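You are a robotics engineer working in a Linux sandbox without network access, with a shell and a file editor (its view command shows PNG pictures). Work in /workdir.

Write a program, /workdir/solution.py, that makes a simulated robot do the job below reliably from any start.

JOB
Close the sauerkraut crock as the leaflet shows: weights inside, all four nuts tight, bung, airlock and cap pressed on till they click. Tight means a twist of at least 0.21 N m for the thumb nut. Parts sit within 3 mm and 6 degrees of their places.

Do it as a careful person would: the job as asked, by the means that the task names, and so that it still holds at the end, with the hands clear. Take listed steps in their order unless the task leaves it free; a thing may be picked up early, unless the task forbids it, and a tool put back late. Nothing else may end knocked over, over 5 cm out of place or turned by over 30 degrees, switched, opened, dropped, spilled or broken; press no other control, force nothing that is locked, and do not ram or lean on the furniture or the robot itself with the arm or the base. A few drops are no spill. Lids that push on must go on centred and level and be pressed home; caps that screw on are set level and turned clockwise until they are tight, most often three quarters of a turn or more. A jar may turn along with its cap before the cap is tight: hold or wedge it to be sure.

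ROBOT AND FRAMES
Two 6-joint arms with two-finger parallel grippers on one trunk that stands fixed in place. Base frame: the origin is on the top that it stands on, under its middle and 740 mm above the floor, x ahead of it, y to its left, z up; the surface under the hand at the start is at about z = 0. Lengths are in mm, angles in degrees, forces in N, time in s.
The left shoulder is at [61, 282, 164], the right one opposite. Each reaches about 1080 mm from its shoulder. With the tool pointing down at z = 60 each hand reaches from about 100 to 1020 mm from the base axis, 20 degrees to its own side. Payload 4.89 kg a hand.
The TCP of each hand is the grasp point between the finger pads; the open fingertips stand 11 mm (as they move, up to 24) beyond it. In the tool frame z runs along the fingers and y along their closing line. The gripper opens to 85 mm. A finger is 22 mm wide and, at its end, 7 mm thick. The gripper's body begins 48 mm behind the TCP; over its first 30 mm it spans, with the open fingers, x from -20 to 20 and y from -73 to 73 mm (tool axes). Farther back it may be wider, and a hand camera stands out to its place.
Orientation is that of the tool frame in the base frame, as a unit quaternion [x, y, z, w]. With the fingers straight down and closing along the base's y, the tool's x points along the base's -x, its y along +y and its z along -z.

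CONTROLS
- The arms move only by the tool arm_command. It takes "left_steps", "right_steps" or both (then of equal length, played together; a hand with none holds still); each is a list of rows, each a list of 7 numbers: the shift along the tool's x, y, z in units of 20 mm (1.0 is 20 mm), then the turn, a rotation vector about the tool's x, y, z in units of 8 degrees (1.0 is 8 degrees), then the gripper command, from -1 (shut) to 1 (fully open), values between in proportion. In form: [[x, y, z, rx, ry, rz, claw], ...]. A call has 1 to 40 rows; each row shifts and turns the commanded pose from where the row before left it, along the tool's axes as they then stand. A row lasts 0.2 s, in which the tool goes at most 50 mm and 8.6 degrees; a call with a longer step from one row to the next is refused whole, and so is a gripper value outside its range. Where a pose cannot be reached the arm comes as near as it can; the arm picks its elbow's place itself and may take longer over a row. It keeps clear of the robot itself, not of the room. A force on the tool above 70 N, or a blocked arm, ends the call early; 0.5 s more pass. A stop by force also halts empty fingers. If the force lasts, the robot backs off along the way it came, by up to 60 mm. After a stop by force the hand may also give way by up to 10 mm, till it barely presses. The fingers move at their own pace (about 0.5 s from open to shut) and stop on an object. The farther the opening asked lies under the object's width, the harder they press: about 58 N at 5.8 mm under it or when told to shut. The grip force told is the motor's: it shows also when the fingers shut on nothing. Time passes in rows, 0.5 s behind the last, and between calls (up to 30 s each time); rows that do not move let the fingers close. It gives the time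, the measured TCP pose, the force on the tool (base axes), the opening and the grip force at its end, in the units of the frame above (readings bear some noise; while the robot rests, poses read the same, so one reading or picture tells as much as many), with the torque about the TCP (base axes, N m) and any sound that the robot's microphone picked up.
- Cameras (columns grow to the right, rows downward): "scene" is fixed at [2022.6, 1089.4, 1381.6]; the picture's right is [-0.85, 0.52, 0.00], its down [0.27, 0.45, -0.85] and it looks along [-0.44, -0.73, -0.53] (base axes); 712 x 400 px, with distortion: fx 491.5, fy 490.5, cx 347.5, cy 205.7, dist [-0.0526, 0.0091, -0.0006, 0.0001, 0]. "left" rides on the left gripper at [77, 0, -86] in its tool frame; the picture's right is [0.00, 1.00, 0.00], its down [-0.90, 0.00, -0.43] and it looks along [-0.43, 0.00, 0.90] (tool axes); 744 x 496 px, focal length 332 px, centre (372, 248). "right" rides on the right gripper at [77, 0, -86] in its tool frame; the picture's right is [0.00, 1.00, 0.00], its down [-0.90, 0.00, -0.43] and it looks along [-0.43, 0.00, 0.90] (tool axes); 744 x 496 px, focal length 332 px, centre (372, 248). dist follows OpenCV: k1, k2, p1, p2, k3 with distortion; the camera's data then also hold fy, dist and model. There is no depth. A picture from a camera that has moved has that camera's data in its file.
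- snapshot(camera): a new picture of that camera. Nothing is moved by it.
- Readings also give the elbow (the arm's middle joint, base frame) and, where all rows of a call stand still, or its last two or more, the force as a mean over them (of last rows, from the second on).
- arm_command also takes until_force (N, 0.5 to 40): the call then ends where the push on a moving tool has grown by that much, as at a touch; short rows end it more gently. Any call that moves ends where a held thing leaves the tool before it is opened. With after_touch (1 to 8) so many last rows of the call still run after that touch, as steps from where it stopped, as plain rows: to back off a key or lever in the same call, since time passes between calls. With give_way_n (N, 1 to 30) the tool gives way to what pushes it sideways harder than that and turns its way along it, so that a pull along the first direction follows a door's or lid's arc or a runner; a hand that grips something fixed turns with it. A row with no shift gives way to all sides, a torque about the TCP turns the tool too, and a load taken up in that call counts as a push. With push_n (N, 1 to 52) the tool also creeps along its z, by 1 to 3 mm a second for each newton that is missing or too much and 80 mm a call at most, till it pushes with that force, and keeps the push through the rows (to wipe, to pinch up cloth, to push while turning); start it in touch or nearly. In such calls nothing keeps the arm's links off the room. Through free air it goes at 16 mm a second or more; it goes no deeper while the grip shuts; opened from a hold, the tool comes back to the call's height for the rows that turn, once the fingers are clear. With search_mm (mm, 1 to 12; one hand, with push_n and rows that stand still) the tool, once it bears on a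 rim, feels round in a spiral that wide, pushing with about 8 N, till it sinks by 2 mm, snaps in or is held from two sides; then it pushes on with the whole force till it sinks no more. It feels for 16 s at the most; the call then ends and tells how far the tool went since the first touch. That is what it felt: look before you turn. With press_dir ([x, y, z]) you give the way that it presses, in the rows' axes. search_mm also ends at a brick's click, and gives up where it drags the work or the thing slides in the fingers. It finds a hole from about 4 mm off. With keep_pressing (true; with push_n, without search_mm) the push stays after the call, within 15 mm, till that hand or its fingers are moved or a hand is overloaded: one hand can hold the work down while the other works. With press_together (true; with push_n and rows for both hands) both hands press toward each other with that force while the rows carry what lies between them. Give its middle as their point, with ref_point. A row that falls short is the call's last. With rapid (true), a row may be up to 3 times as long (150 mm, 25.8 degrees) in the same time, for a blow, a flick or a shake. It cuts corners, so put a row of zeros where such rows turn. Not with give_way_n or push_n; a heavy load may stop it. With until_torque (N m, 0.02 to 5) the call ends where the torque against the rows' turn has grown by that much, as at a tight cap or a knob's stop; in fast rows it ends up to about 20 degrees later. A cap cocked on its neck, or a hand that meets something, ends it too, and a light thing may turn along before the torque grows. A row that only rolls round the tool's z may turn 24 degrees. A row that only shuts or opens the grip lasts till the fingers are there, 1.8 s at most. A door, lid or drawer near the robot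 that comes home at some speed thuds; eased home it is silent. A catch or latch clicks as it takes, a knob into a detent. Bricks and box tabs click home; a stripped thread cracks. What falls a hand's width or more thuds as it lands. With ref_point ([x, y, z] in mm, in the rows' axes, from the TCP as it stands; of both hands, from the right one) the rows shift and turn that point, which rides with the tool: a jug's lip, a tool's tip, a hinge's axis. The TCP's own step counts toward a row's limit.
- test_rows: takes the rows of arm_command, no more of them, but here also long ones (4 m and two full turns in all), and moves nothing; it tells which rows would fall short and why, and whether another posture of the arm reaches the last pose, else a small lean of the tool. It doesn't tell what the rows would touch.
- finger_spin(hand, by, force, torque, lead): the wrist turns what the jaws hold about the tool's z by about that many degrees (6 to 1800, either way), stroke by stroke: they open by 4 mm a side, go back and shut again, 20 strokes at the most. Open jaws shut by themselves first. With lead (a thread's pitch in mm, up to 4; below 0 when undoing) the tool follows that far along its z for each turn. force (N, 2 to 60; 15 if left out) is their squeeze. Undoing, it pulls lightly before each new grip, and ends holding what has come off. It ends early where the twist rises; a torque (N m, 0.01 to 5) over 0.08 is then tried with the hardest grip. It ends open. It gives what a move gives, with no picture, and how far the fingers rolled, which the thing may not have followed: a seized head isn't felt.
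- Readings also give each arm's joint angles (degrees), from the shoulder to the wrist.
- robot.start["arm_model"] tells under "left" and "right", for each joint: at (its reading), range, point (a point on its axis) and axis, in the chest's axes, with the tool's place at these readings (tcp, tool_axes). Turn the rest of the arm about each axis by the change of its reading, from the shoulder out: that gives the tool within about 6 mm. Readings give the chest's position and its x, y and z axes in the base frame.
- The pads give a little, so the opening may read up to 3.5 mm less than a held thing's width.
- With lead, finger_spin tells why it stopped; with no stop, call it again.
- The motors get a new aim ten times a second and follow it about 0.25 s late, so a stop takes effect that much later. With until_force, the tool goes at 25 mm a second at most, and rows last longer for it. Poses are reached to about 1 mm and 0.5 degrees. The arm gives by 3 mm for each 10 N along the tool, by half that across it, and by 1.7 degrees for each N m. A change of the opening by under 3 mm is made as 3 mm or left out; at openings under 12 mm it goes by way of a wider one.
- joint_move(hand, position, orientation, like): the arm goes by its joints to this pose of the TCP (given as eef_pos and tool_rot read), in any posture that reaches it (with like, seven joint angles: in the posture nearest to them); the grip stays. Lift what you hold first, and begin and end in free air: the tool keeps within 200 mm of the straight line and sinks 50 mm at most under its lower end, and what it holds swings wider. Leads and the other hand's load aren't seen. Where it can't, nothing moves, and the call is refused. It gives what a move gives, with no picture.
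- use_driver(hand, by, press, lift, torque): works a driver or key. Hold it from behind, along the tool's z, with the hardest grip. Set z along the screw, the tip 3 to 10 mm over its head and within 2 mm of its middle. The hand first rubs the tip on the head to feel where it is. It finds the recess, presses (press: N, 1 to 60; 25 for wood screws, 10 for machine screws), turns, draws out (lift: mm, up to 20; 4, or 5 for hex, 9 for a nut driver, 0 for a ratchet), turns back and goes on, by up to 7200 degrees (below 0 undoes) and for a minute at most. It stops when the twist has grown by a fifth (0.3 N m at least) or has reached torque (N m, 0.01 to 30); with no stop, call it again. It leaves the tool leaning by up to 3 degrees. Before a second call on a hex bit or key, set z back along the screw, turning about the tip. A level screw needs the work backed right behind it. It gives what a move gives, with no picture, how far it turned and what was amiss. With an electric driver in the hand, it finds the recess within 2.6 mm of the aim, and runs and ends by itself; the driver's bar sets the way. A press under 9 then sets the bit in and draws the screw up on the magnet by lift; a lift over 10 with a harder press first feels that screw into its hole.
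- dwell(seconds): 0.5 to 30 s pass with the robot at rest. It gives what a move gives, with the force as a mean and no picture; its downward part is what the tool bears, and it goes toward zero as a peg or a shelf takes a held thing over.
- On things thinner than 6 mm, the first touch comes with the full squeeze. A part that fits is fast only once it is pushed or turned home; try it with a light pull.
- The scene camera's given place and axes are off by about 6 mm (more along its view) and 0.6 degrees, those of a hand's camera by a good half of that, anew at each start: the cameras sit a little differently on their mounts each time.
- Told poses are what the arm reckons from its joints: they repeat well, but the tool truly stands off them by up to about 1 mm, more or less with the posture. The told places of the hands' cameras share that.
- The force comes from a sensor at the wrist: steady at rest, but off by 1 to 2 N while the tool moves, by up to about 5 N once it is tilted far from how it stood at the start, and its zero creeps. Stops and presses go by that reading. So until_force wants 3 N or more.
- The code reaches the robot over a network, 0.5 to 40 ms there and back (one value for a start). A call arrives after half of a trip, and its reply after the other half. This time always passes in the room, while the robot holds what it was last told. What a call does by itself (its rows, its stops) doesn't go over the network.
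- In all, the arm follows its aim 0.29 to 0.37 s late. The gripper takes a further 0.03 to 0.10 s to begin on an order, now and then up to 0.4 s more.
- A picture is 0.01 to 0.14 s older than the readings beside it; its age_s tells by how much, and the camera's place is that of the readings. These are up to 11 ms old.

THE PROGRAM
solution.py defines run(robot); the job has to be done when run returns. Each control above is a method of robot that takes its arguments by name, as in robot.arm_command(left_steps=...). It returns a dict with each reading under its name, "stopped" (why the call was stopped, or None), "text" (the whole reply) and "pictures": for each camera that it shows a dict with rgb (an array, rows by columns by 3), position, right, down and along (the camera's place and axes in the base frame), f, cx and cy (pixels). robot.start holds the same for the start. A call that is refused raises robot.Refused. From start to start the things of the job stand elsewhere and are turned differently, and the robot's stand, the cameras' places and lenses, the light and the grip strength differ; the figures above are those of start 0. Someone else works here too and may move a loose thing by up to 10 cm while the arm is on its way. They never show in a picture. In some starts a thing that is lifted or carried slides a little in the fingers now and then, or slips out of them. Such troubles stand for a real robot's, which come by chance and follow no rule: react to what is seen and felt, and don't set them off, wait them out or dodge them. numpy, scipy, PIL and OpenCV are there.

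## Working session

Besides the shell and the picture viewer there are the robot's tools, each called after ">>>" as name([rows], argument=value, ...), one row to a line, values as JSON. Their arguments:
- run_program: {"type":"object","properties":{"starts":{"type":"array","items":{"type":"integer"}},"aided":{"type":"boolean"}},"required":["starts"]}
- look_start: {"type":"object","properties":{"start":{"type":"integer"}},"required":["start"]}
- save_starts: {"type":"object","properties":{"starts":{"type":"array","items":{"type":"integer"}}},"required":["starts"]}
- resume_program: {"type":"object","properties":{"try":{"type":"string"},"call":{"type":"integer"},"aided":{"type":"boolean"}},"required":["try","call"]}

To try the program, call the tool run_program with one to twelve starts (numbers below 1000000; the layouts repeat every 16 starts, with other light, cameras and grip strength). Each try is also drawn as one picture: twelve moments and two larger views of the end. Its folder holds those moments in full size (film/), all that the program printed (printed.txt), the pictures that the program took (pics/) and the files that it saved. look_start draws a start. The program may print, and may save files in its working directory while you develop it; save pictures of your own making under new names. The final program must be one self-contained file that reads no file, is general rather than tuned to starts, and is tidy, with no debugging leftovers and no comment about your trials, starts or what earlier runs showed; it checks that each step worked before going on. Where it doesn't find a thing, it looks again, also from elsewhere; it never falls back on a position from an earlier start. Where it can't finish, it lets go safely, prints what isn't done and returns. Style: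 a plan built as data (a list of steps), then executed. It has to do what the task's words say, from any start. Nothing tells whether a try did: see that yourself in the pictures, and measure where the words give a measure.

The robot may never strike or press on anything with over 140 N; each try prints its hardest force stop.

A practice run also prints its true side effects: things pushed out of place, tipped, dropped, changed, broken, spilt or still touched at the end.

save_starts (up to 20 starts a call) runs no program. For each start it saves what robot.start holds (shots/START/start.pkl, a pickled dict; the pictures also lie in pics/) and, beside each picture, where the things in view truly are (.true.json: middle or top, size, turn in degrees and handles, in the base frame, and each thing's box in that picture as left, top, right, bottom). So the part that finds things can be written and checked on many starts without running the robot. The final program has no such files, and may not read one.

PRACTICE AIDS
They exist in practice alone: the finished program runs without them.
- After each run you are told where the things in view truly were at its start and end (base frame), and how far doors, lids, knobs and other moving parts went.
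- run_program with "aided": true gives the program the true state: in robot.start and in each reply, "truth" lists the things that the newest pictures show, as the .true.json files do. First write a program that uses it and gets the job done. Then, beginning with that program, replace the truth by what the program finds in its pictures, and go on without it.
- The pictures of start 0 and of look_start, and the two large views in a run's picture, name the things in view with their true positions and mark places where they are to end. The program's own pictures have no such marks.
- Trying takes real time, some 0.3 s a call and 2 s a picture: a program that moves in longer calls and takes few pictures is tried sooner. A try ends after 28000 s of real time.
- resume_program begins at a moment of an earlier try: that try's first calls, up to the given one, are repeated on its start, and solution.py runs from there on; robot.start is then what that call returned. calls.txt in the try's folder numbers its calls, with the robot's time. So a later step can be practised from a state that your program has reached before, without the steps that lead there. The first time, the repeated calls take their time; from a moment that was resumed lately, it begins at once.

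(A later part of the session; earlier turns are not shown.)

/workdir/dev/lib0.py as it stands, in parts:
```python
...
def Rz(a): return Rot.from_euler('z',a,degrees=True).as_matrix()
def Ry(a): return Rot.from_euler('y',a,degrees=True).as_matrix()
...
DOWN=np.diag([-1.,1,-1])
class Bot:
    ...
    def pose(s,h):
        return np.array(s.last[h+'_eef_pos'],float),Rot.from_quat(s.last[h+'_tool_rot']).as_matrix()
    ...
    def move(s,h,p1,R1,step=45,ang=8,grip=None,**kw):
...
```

>>> run_program(starts=[0])

```text
start 0: the program ran to its end; ended at 8 s after 10 calls; force stops 0; side effects: none; picture: runs/003_start0/film.png
truly, at the start (base frame, mm): kraut crock middle [522.0, 48.0, 81.0], turned 89.0 degrees; stoneware weight middle [460.0, -96.0, 22.0], turned 26.0 degrees; stoneware weight middle [639.0, -316.0, 22.0], turned 90.0 degrees; crock gasket middle [482.0, -297.0, 16.0], turned 90.0 degrees; crock lid middle [618.0, -151.0, 19.0], turned 90.0 degrees; airlock float middle [446.0, 423.0, 20.0], turned -143.0 degrees; thumb nut middle [654.0, 282.0, 14.0], turned -9.0 degrees; thumb nut middle [401.0, 55.0, 10.0], turned 144.0 degrees; thumb nut middle [646.0, 4.0, 10.0], turned -59.0 degrees; thumb nut middle [546.0, 276.0, 14.0], turned -44.0 degrees; rubber bung middle [445.0, 202.0, 16.0], turned 22.0 degrees; airlock cup middle [531.0, 345.0, 21.0], turned -153.0 degrees; airlock cap middle [647.0, 381.0, 10.0], turned 90.0 degrees; lid tray middle [552.0, -225.0, 6.0], turned 90.0 degrees; airlock tray middle [557.0, 341.0, 13.0], turned 90.0 degrees; crock leaflet middle [201.0, 46.0, 133.0], turned 96.0 degrees
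truly, at the end (base frame, mm): kraut crock middle [522.0, 48.0, 81.0], turned 89.0 degrees; stoneware weight middle [460.0, -96.0, 22.0], turned 26.0 degrees; stoneware weight middle [639.0, -316.0, 22.0], turned 90.0 degrees; crock gasket middle [482.0, -297.0, 16.0], turned 90.0 degrees; crock lid middle [618.0, -151.0, 19.0], turned 90.0 degrees; airlock float middle [446.0, 423.0, 20.0], turned -143.0 degrees; thumb nut middle [654.0, 282.0, 14.0], turned -9.0 degrees; thumb nut middle [401.0, 55.0, 10.0], turned 144.0 degrees; thumb nut middle [646.0, 4.0, 10.0], turned -59.0 degrees; thumb nut middle [546.0, 276.0, 14.0], turned -44.0 degrees; rubber bung middle [445.0, 202.0, 16.0], turned 22.0 degrees; airlock cup middle [531.0, 345.0, 21.0], turned -153.0 degrees; airlock cap middle [647.0, 381.0, 10.0], turned 90.0 degrees; crock leaflet middle [201.0, 46.0, 133.0], turned 96.0 degrees; lid tray middle [552.0, -225.0, 6.0], turned 90.0 degrees; yellow t-shirt middle [390.0, -552.0, 22.0], its own corners (two of the hem, then the upper outer ends) [[366.0, -502.0, 3.0], [396.0, -556.0, 2.0], [328.0, -584.0, 1.0], [505.0, -508.0, 2.0]], the middle of its top edge [425.0, -597.0, 2.0], 22% lying open
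['Refused', 'start']
right to [ 556 -300  350] err [-0.2 -0.3  0.4] [ 0.23 -0.11 -0.23] j [-1.7, 0.0, 0.0, 89.5, 89.6, 89.8, -1.5] pics []
time: 1.8
left_eef_pos: [376.5, 289.0, 359.8]
left_tool_rot: [0.001, 1.0, 0.0, 0.0]
left_ft_force: [0.0, 0.2, 0.0]
left_ft_torque: [-0.03, -0.01, 0.0]
left_width: 85.2
left_gripper_force: 0.0
left_joint angles: [-0.6, -24.1, 0.0, 106.7, 82.6, 90.0, -0.6]
left_elbow: [-112.9, 411.0, 551.9]
right_eef_pos: [555.8, -300.3, 350.4]
right_tool_rot: [0.002, 1.0, 0.002, 0.001]
right_ft_force: [-0.4, 0.4, 0.9]
right_ft_torque: [-0.07, -0.04, -0.01]
right_width: 85.2
right_gripper_force: 0.0
right_joint angles: [-1.7, 0.0, 0.0, 89.5, 89.6, 89.8, -1.5]
right_elbow: [60.2, -413.0, 589.0]
right joints allow a turn about the tool's z of: [170.0, -170.0]
chest position: [-0.1, 0.1, 164.0]
chest axes: [[1.0, -0.0001, 0.0], [0.0001, 1.0, 0.0], [0.0, 0.0, 1.0]]
dict_keys(['stopped', 'text', 'time', 'left_eef_pos', 'left_tool_rot', 'left_ft_force', 'left_ft_torque', 'left_width', 'left_gripper_force', 'left_joint angles', 'left_elbow', 'right_eef_pos', 'right_tool_rot', 'right_ft_force', 'right_ft_torque', 'right_width', 'right_gripper_force', 'right_joint angles', 'right_elbow', "right joints allow a turn about the tool's z of", 'chest position', 'chest axes', 'pictures'])
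left to [420 150 400] err [ 0.1  0.1 -0.1] [ 0.   -0.33  0.  ] j [14.0, 16.7, 0.0, 63.0, 35.9, 80.3, 9.9] pics []
taken dict_keys(['stopped', 'text', 'taken', 'pictures'])
left to [330  60 290] err [-1.2 -0.1  0.6] [ 0.09  0.37 -0.07] j [23.4, 25.1, 0.0, 77.2, 33.5, 68.2, 8.3] pics []
left to [300 140 250] err [0.7 0.2 0.2] [-0.09  0.3   0.07] j [16.6, 17.7, 0.0, 93.8, 42.0, 74.3, 5.7] pics []
left to [300 -40 250] err [-0.7  0.5  0. ] [ 0.   -0.36  0.  ] j [32.8, 31.4, 0.0, 73.5, 38.8, 59.5, 12.6] pics []
```

```bash
cd /workdir; ls -R runs/003_start0; cat runs/003_start0/calls.txt
```

```text
runs/003_start0:
calls.txt
film
film.png
pics
printed.txt
solution.py

runs/003_start0/film:
00_0s.png
01_0s.png
02_5s.png
03_5s.png
04_5s.png
05_5s.png
06_8s.png
07_8s.png
08_8s.png
09_8s.png
10_8s.png
11_8s.png

runs/003_start0/pics:
000_left.json
000_left.png
000_right.json
000_right.png
000_scene.json
000_scene.png
003_left.json
003_left.png
006_left.json
006_left.png
008_left.json
008_left.png
010_left.json
010_left.png
011_scene.json
011_scene.png
1 1.8 s arm_command
2 3.7 s arm_command
3 3.7 s snapshot
4 5.1 s arm_command
5 5.2 s snapshot
6 6.4 s arm_command
7 6.4 s snapshot
8 8.1 s arm_command
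9 8.1 s snapshot
10 8.2 s snapshot
```

View /workdir/runs/003_start0/film.png

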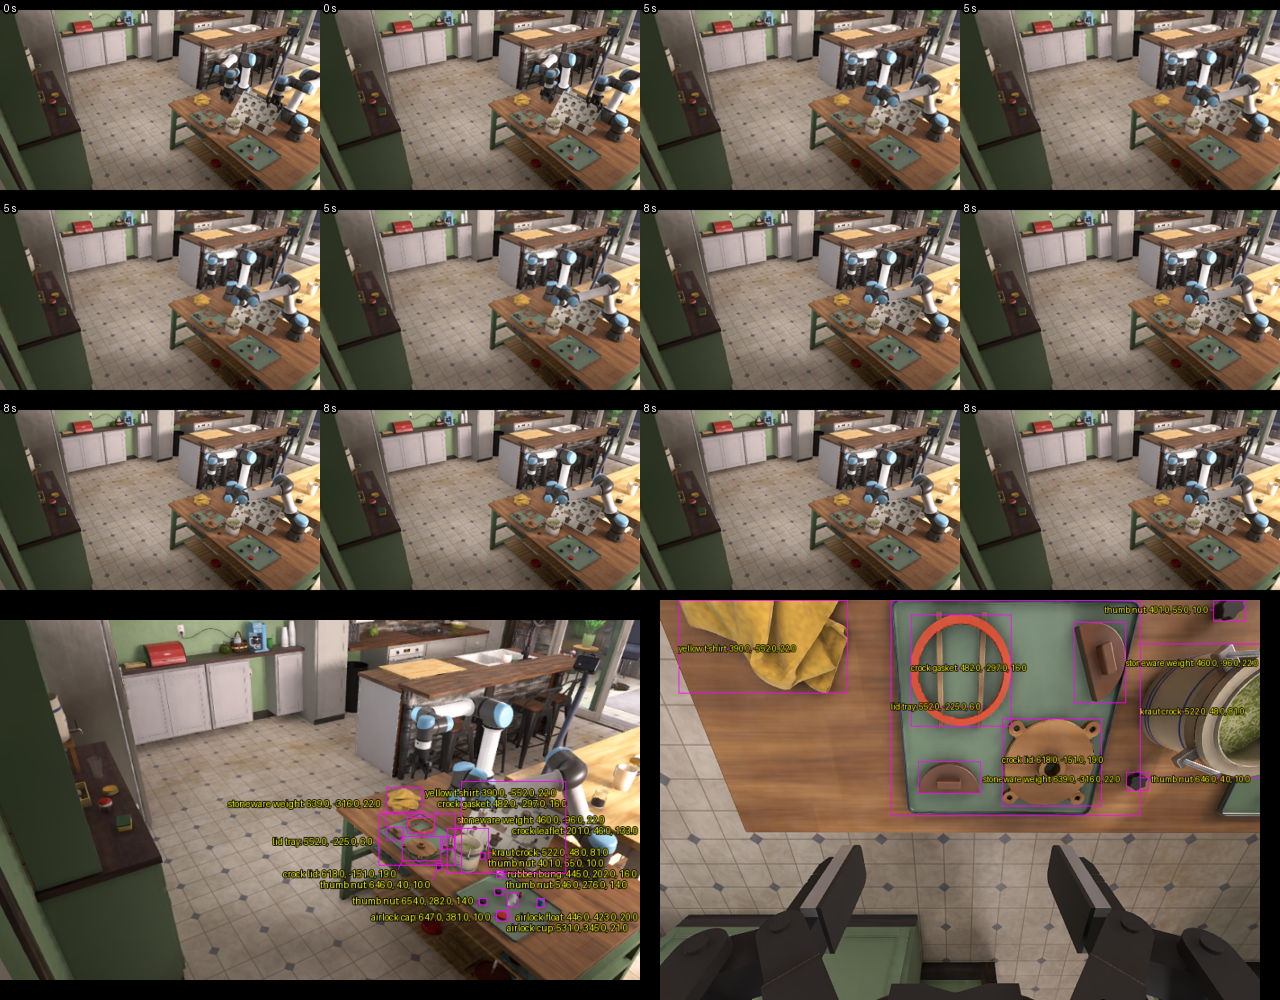

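View /workdir/runs/003_start0/pics/006_left.png

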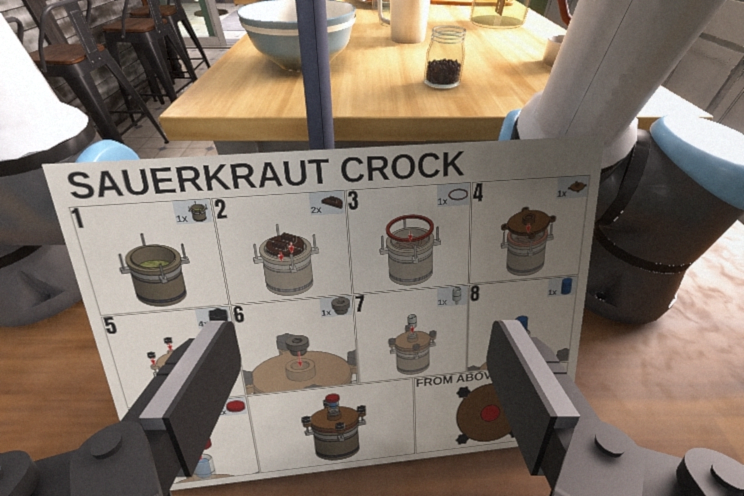

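View /workdir/runs/003_start0/pics/003_left.png

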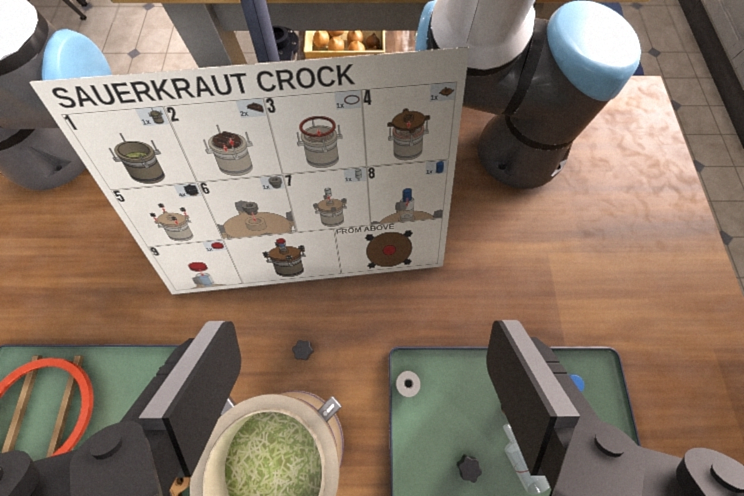

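```bash
cd /workdir; cat dev/lib0.py > solution.py; cat >> solution.py <<'EOF'
def campose(target,dist,az,el_tilt):
    # camera looks at the target from dist; tool = Rz(az)@Ry(tilt)@DOWN
    R=Rz(az)@Ry(el_tilt)@DOWN
    d=np.array([-0.43,0,0.903]); dn=np.array([-0.903,0,-0.43])
    d=d-0.25*dn; d/=np.linalg.norm(d)
    c=np.array(target)-R@d*dist
    return c-R@np.array([77,0,-86.]),R
def run(robot):
    b=Bot(robot)
    b.move('right',[556,-300,350],DOWN)
    b.move('left',[420,150,400],Ry(45)@DOWN)
    for t,d in [([205,-50,190],190),([185,150,190],190),([225,150,110],200),([250,-50,100],200),([260,50,70],230)]:
        p,R=campose(t,d,6,62)
        b.move('left',p,R)
        robot.snapshot(camera='left')
    b.move('left',[420,250,330],DOWN)
    # parts
    for t,d,az,tl in [([531,345,20],170,0,0),([531,345,20],170,0,-25),([446,423,20],170,0,-25),([445,202,20],170,-40,-25),([490,335,20],170,0,-20),([647,330,20],170,0,-20)]:
        p,R=campose(t,d,az,tl)
        p0,R0=b.pose('left')
        b.move('left',p,R)
        robot.snapshot(camera='left')
    b.move('left',[420,330,330],DOWN)
    for t,d,az,tl in [([522,48,140],230,0,0),([522,48,130],260,60,-30)]:
        p,R=campose(t,d,az,tl)
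        b.move('right',p,R)
        robot.snapshot(camera='right')
    b.move('right',[500,-200,300],DOWN)
    for t,d,az,tl in [([618,-151,20],210,0,-10),([482,-297,20],210,0,-25),([639,-316,20],180,0,-30),([639,-316,20],190,-70,-30)]:
        p,R=campose(t,d,az,tl)
        b.move('right',p,R)
        robot.snapshot(camera='right')
EOF
```

```text
(no output)
```

>>> run_program(starts=[0])

```text
start 0: the program ran to its end; ended at 42 s after 39 calls; force stops 2, the hardest at 105 N; side effects: none; picture: runs/004_start0/film.png
truly, at the start (base frame, mm): kraut crock middle [522.0, 48.0, 81.0], turned 89.0 degrees; stoneware weight middle [460.0, -96.0, 22.0], turned 26.0 degrees; stoneware weight middle [639.0, -316.0, 22.0], turned 90.0 degrees; crock gasket middle [482.0, -297.0, 16.0], turned 90.0 degrees; crock lid middle [618.0, -151.0, 19.0], turned 90.0 degrees; airlock float middle [446.0, 423.0, 20.0], turned -143.0 degrees; thumb nut middle [654.0, 282.0, 14.0], turned -9.0 degrees; thumb nut middle [401.0, 55.0, 10.0], turned 144.0 degrees; thumb nut middle [646.0, 4.0, 10.0], turned -59.0 degrees; thumb nut middle [546.0, 276.0, 14.0], turned -44.0 degrees; rubber bung middle [445.0, 202.0, 16.0], turned 22.0 degrees; airlock cup middle [531.0, 345.0, 21.0], turned -153.0 degrees; airlock cap middle [647.0, 381.0, 10.0], turned 90.0 degrees; lid tray middle [552.0, -225.0, 6.0], turned 90.0 degrees; airlock tray middle [557.0, 341.0, 13.0], turned 90.0 degrees; crock leaflet middle [201.0, 46.0, 133.0], turned 96.0 degrees
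truly, at the end (base frame, mm): kraut crock middle [565.0, 3.0, 81.0], turned 91.0 degrees; stoneware weight middle [639.0, -319.0, 22.0], turned 89.0 degrees; crock gasket middle [482.0, -300.0, 16.0], turned 89.0 degrees; crock lid middle [618.0, -153.0, 19.0], turned 89.0 degrees; airlock float middle [446.0, 423.0, 20.0], turned -143.0 degrees; thumb nut middle [654.0, 282.0, 14.0], turned -9.0 degrees; thumb nut middle [401.0, 55.0, 10.0], turned 144.0 degrees; thumb nut middle [646.0, 4.0, 10.0], turned -58.0 degrees; thumb nut middle [546.0, 276.0, 14.0], turned -44.0 degrees; rubber bung middle [445.0, 202.0, 16.0], turned 22.0 degrees; airlock cup middle [531.0, 345.0, 21.0], turned -153.0 degrees; airlock cap middle [647.0, 381.0, 10.0], turned 90.0 degrees; lid tray middle [553.0, -229.0, 6.0], turned 89.0 degrees; airlock tray middle [557.0, 341.0, 13.0], turned 90.0 degrees; yellow t-shirt middle [390.0, -552.0, 22.0], its own corners (two of the hem, then the upper outer ends) [[366.0, -502.0, 3.0], [396.0, -556.0, 2.0], [328.0, -584.0, 1.0], [505.0, -508.0, 2.0]], the middle of its top edge [425.0, -597.0, 2.0], 22% lying open; crock leaflet middle [227.0, 53.0, 133.0], turned 90.0 degrees
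[ 1.1 -0.4 -0.1] [ 0.12  0.07 -0.46] j [11.6, 22.5, 0.0, 102.9, 64.4, 74.9, 8.3] pics []
STOP stopped in row 4 (left hand): the force on the tool passed its limit at 79 N (the readings are from after the stop); the commanded pose is now the measured one
left to [364.1 -38.  118.7] err [-19.6 141.3  10.3] [-0.02 -0.96  0.33] j [17.2, 25.2, 0.0, 98.3, 64.7, 69.6, 11.8] pics []
STOP stopped in row 2 (left hand): the force on the tool passed its limit at 105 N (the readings are from after the stop); the commanded pose is now the measured one
left to [397.1  64.4 107.7] err [-8.9  8.4 11.5] [-1.26 -6.62  1.8 ] j [18.4, 28.3, 0.0, 92.9, 68.9, 67.6, 13.9] pics []
left to [420 250 330] err [ 8.3 -2.8  1.9] [ 0.46  1.6  -0.57] j [6.1, -13.7, 0.0, 103.7, 88.4, 90.3, 5.4] pics []
left to [574.3 345.  100.6] err [-0.1  0.3 -0.3] [ 0.11 -0.23  0.  ] j [-6.6, 12.1, 0.0, 115.2, 127.5, 90.0, -6.6] pics []
left to [536.2 345.  111.4] err [-0.7  0.1  0.6] [0.   0.18 0.  ] j [-9.2, 1.6, 0.0, 138.0, 164.1, 86.2, -8.4] pics []
left to [451.2 423.  111.4] err [ 0.2 -0.4 -1. ] [-0.2  -0.07 -0.16] j [-28.4, -14.6, 0.0, 151.0, 158.7, 78.1, -26.1] pics []
left to [449.  198.7 111.4] err [0.2 0.1 0. ] [0.46 0.16 0.44] j [4.3, -4.6, 0.0, 142.6, 158.6, 76.3, -32.8] pics []
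left to [503.1 335.  110.6] err [ 1.7  0.2 -0.5] [-0.52 -0.15 -0.33] j [-8.3, -2.3, 0.0, 139.0, 156.5, 86.6, -8.0] pics []
left to [660.1 330.  110.6] err [ 0.1 -0.3 -0.1] [ 0.27 -0.04 -0.19] j [-4.8, 17.3, 0.0, 115.4, 152.7, 88.6, -4.7] pics []
left to [420 330 330] err [-0.8 -0.9  0.5] [-0.34 -0.34  0.11] j [-7.2, -20.4, 0.0, 109.0, 88.9, 89.7, -7.2] pics []
right to [553.4  48.  279.4] err [-0.2 -0.6 -0.1] [ 0.   -0.11 -0.23] j [32.1, 24.3, 0.0, 70.1, 94.5, 90.0, 32.3] pics []
right to [490.8  -6.  289. ] err [ 0.5 -0.6 -0.1] [-0.15 -0.05 -0.06] j [23.7, 0.5, 0.0, 109.2, 134.6, 72.9, -32.5] pics []
right to [ 500 -200  300] err [ 1.1  0.1 -0.7] [0.34 0.11 0.34] j [10.6, -2.0, 0.0, 99.0, 96.9, 89.7, 10.3] pics []
right to [ 632.  -151.   144.2] err [ 0.2 -0.5 -0.5] [-0.35  0.36  0.08] j [13.9, 19.8, 0.0, 100.5, 129.5, 92.6, 13.7] pics []
right to [ 463.4 -297.   143.6] err [-0.7  0.7 -1.4] [ 0.25 -0.65 -0.06] j [-2.2, -12.0, 0.0, 144.1, 157.7, 88.9, -1.8] pics []
right to [ 629.6 -316.   119. ] err [ 0.3 -0.2 -0.7] [ 0.06  0.82 -0.22] j [-3.8, 13.6, 0.0, 125.5, 168.2, 88.3, -3.2] pics []
right to [ 633.5 -300.9  126.5] err [-0.1  0.1  0.2] [-0.27 -0.53 -0.07] j [10.4, 20.8, 0.0, 106.3, 133.1, 119.8, 78.9] pics []
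```

```bash
cd /workdir; ls runs/004_start0/pics/*.png; cat > dev/mont.py <<'EOF'
import sys,cv2,numpy as np
out=sys.argv[1]; cols=int(sys.argv[2]); sc=float(sys.argv[3])
ims=[]
for f in sys.argv[4:]:
    crop=None
    if ':' in f: f,c=f.split(':'); crop=[int(v) for v in c.split(',')]
    im=cv2.imread(f)
    if crop: im=im[crop[1]:crop[3],crop[0]:crop[2]]
    im=cv2.resize(im,None,fx=sc,fy=sc,interpolation=cv2.INTER_CUBIC if sc>1 else cv2.INTER_AREA)
    cv2.putText(im,'/'.join(f.split('/')[-3::2])[-32:],(3,12),0,0.4,(0,255,255),1)
    ims.append(im)
h=max(i.shape[0] for i in ims); w=max(i.shape[1] for i in ims)
rows=(len(ims)+cols-1)//cols
M=np.zeros((rows*h,cols*w,3),np.uint8)
for k,i in enumerate(ims): M[k//cols*h:k//cols*h+i.shape[0],k%cols*w:k%cols*w+i.shape[1]]=i
cv2.imwrite(out,M)
EOF
F=(runs/004_start0/pics/0[0-9][0-9]_left.png); python3 dev/mont.py /tmp/m1.png 2 1 ${F[@]:1:4}; python3 dev/mont.py /tmp/m2.png 2 1 ${F[@]:6:6}; F=(runs/004_start0/pics/0[0-9][0-9]_right.png); python3 dev/mont.py /tmp/m3.png 2 1 ${F[@]:1:6}
```

```text
runs/004_start0/pics/000_left.png
runs/004_start0/pics/000_right.png
runs/004_start0/pics/000_scene.png
runs/004_start0/pics/005_left.png
runs/004_start0/pics/007_left.png
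runs/004_start0/pics/009_left.png
runs/004_start0/pics/011_left.png
runs/004_start0/pics/014_left.png
runs/004_start0/pics/018_left.png
runs/004_start0/pics/020_left.png
runs/004_start0/pics/022_left.png
runs/004_start0/pics/024_left.png
runs/004_start0/pics/027_left.png
runs/004_start0/pics/029_left.png
runs/004_start0/pics/033_right.png
runs/004_start0/pics/035_right.png
runs/004_start0/pics/039_right.png
runs/004_start0/pics/041_right.png
runs/004_start0/pics/043_right.png
runs/004_start0/pics/046_right.png
```

View /tmp/m1.png

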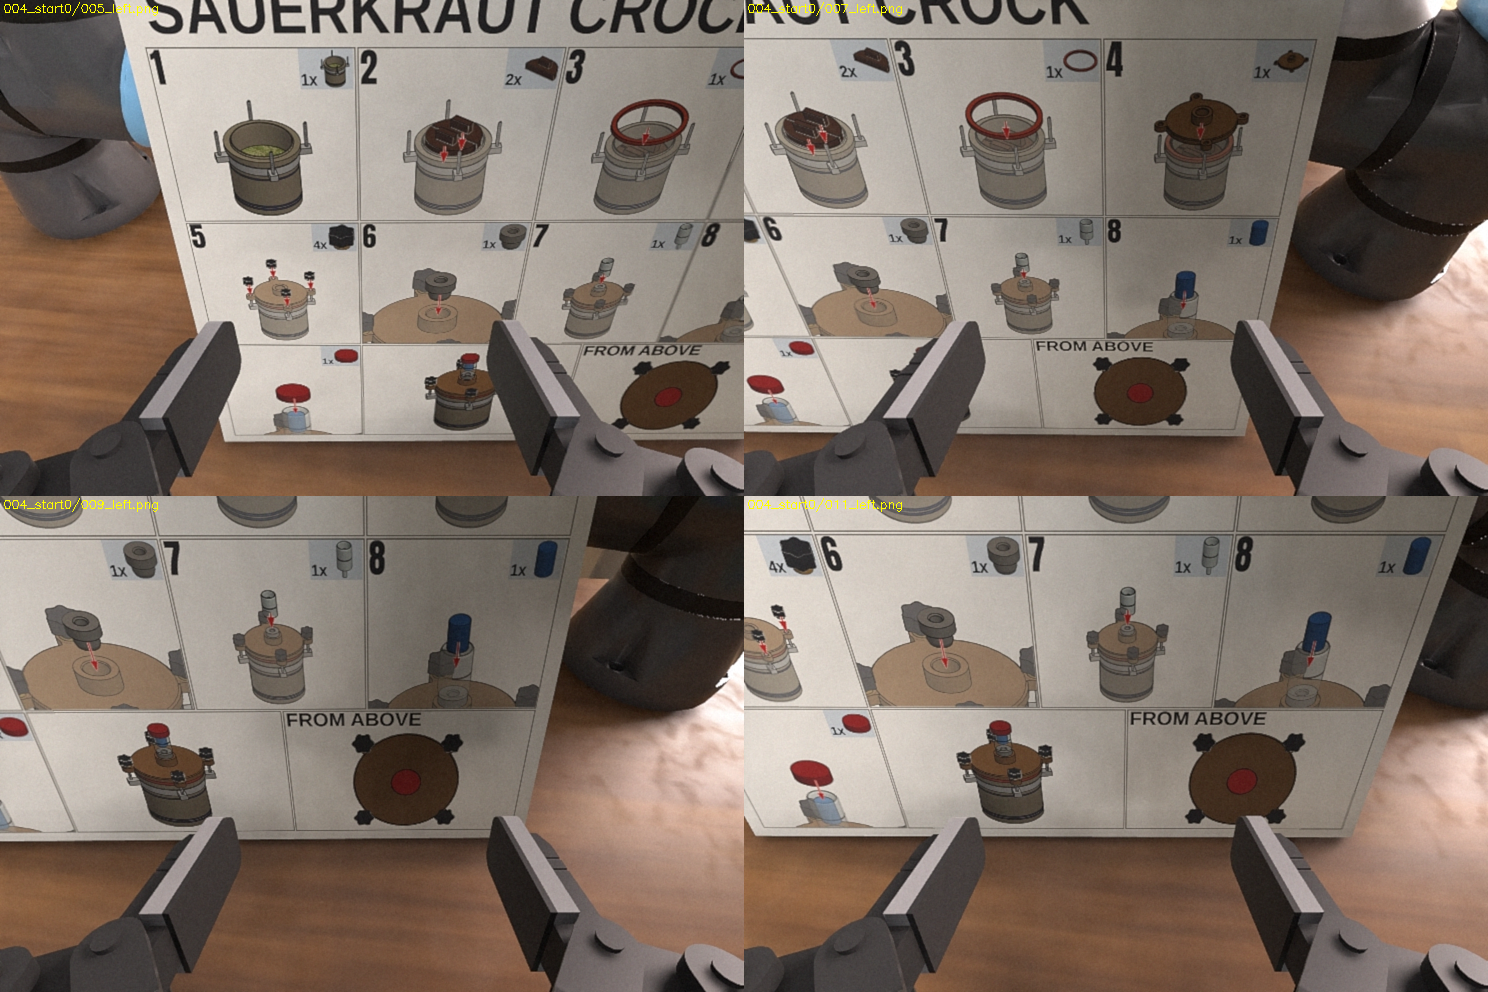

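View /tmp/m2.png

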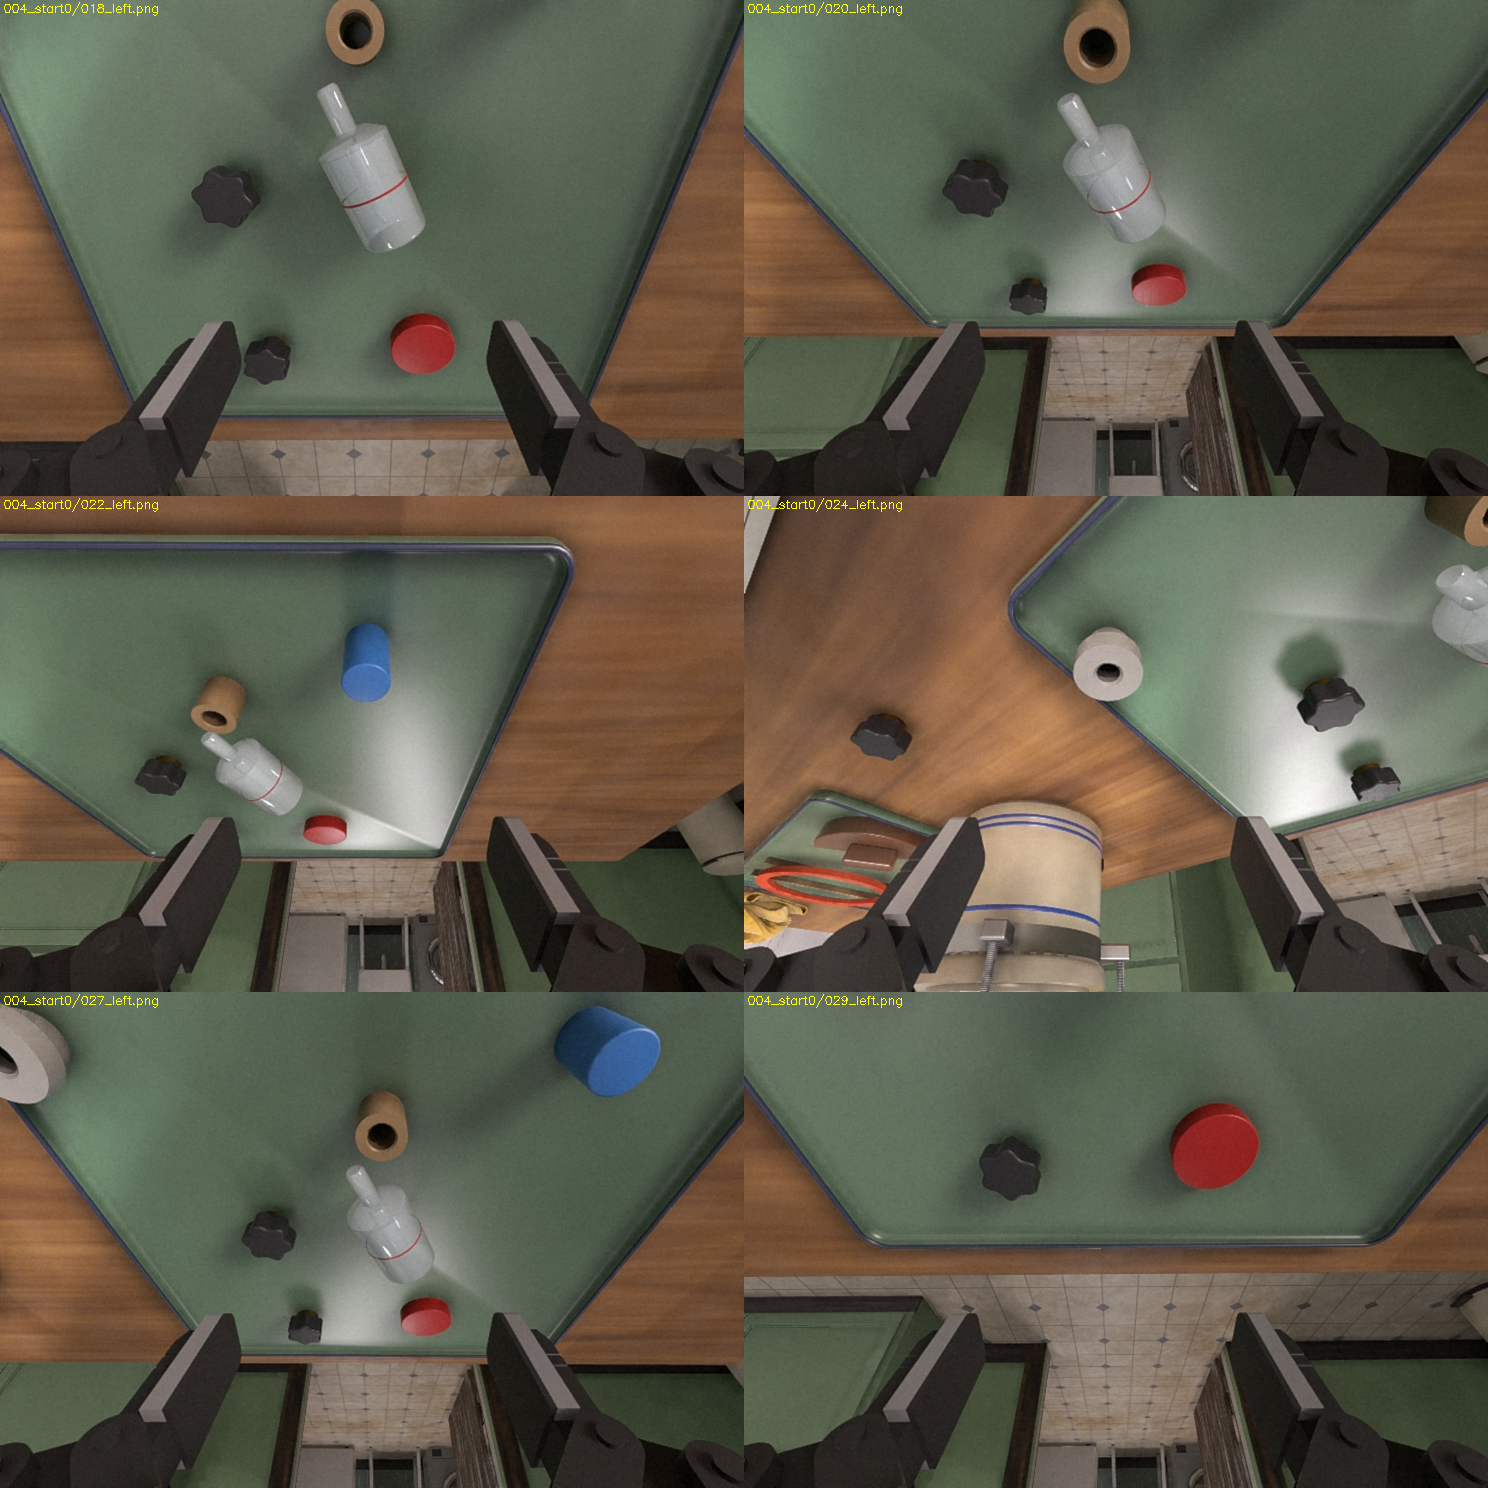

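View /tmp/m3.png

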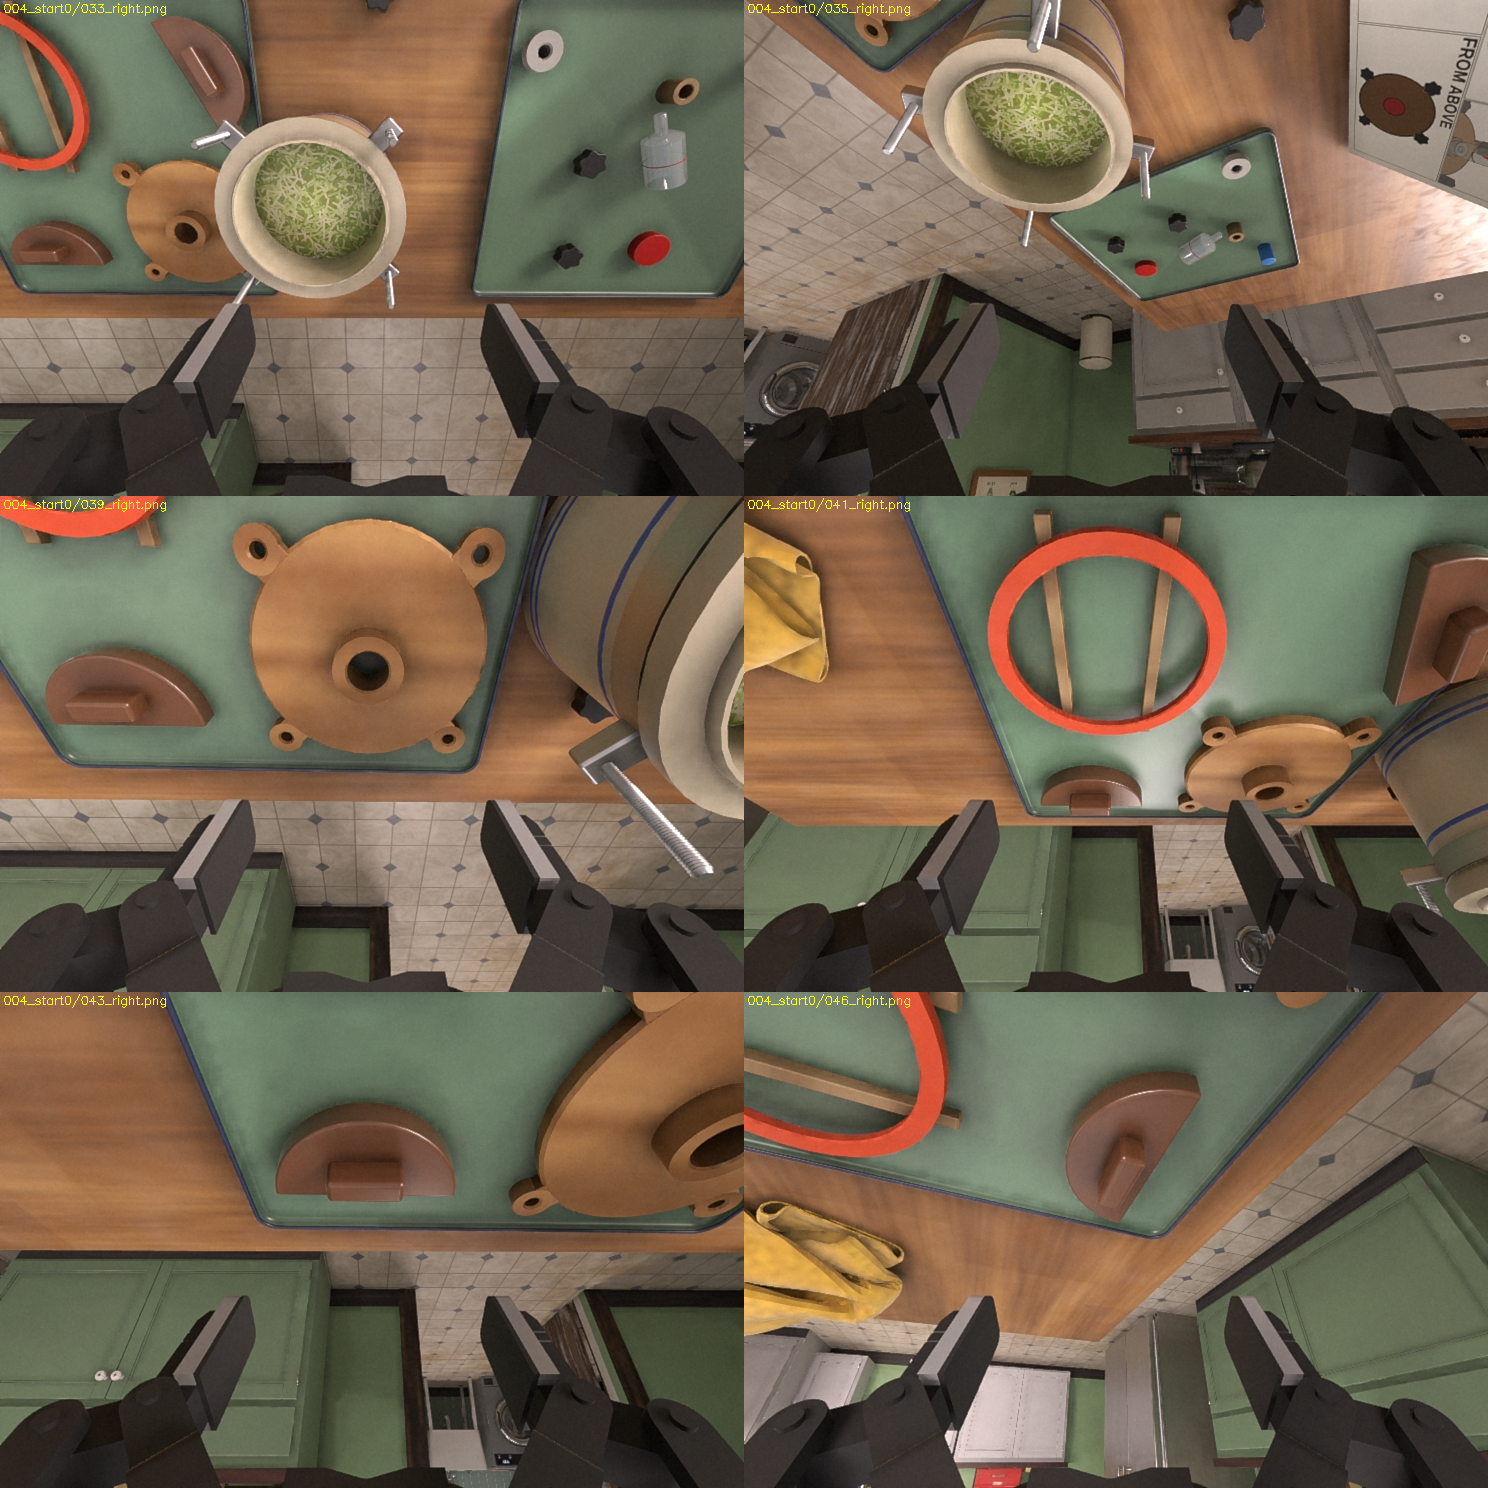

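```bash
cd /workdir; python3 dev/mont.py /tmp/m1.png 4 0.66 $(for i in $(seq 0 15); do echo shots/$i/pics/000_left.png:0,0,744,400; done); python3 dev/mont.py /tmp/m2.png 4 0.66 $(for i in $(seq 0 15); do echo shots/$i/pics/000_right.png:0,0,744,400; done)
```

```text
(no output)
```

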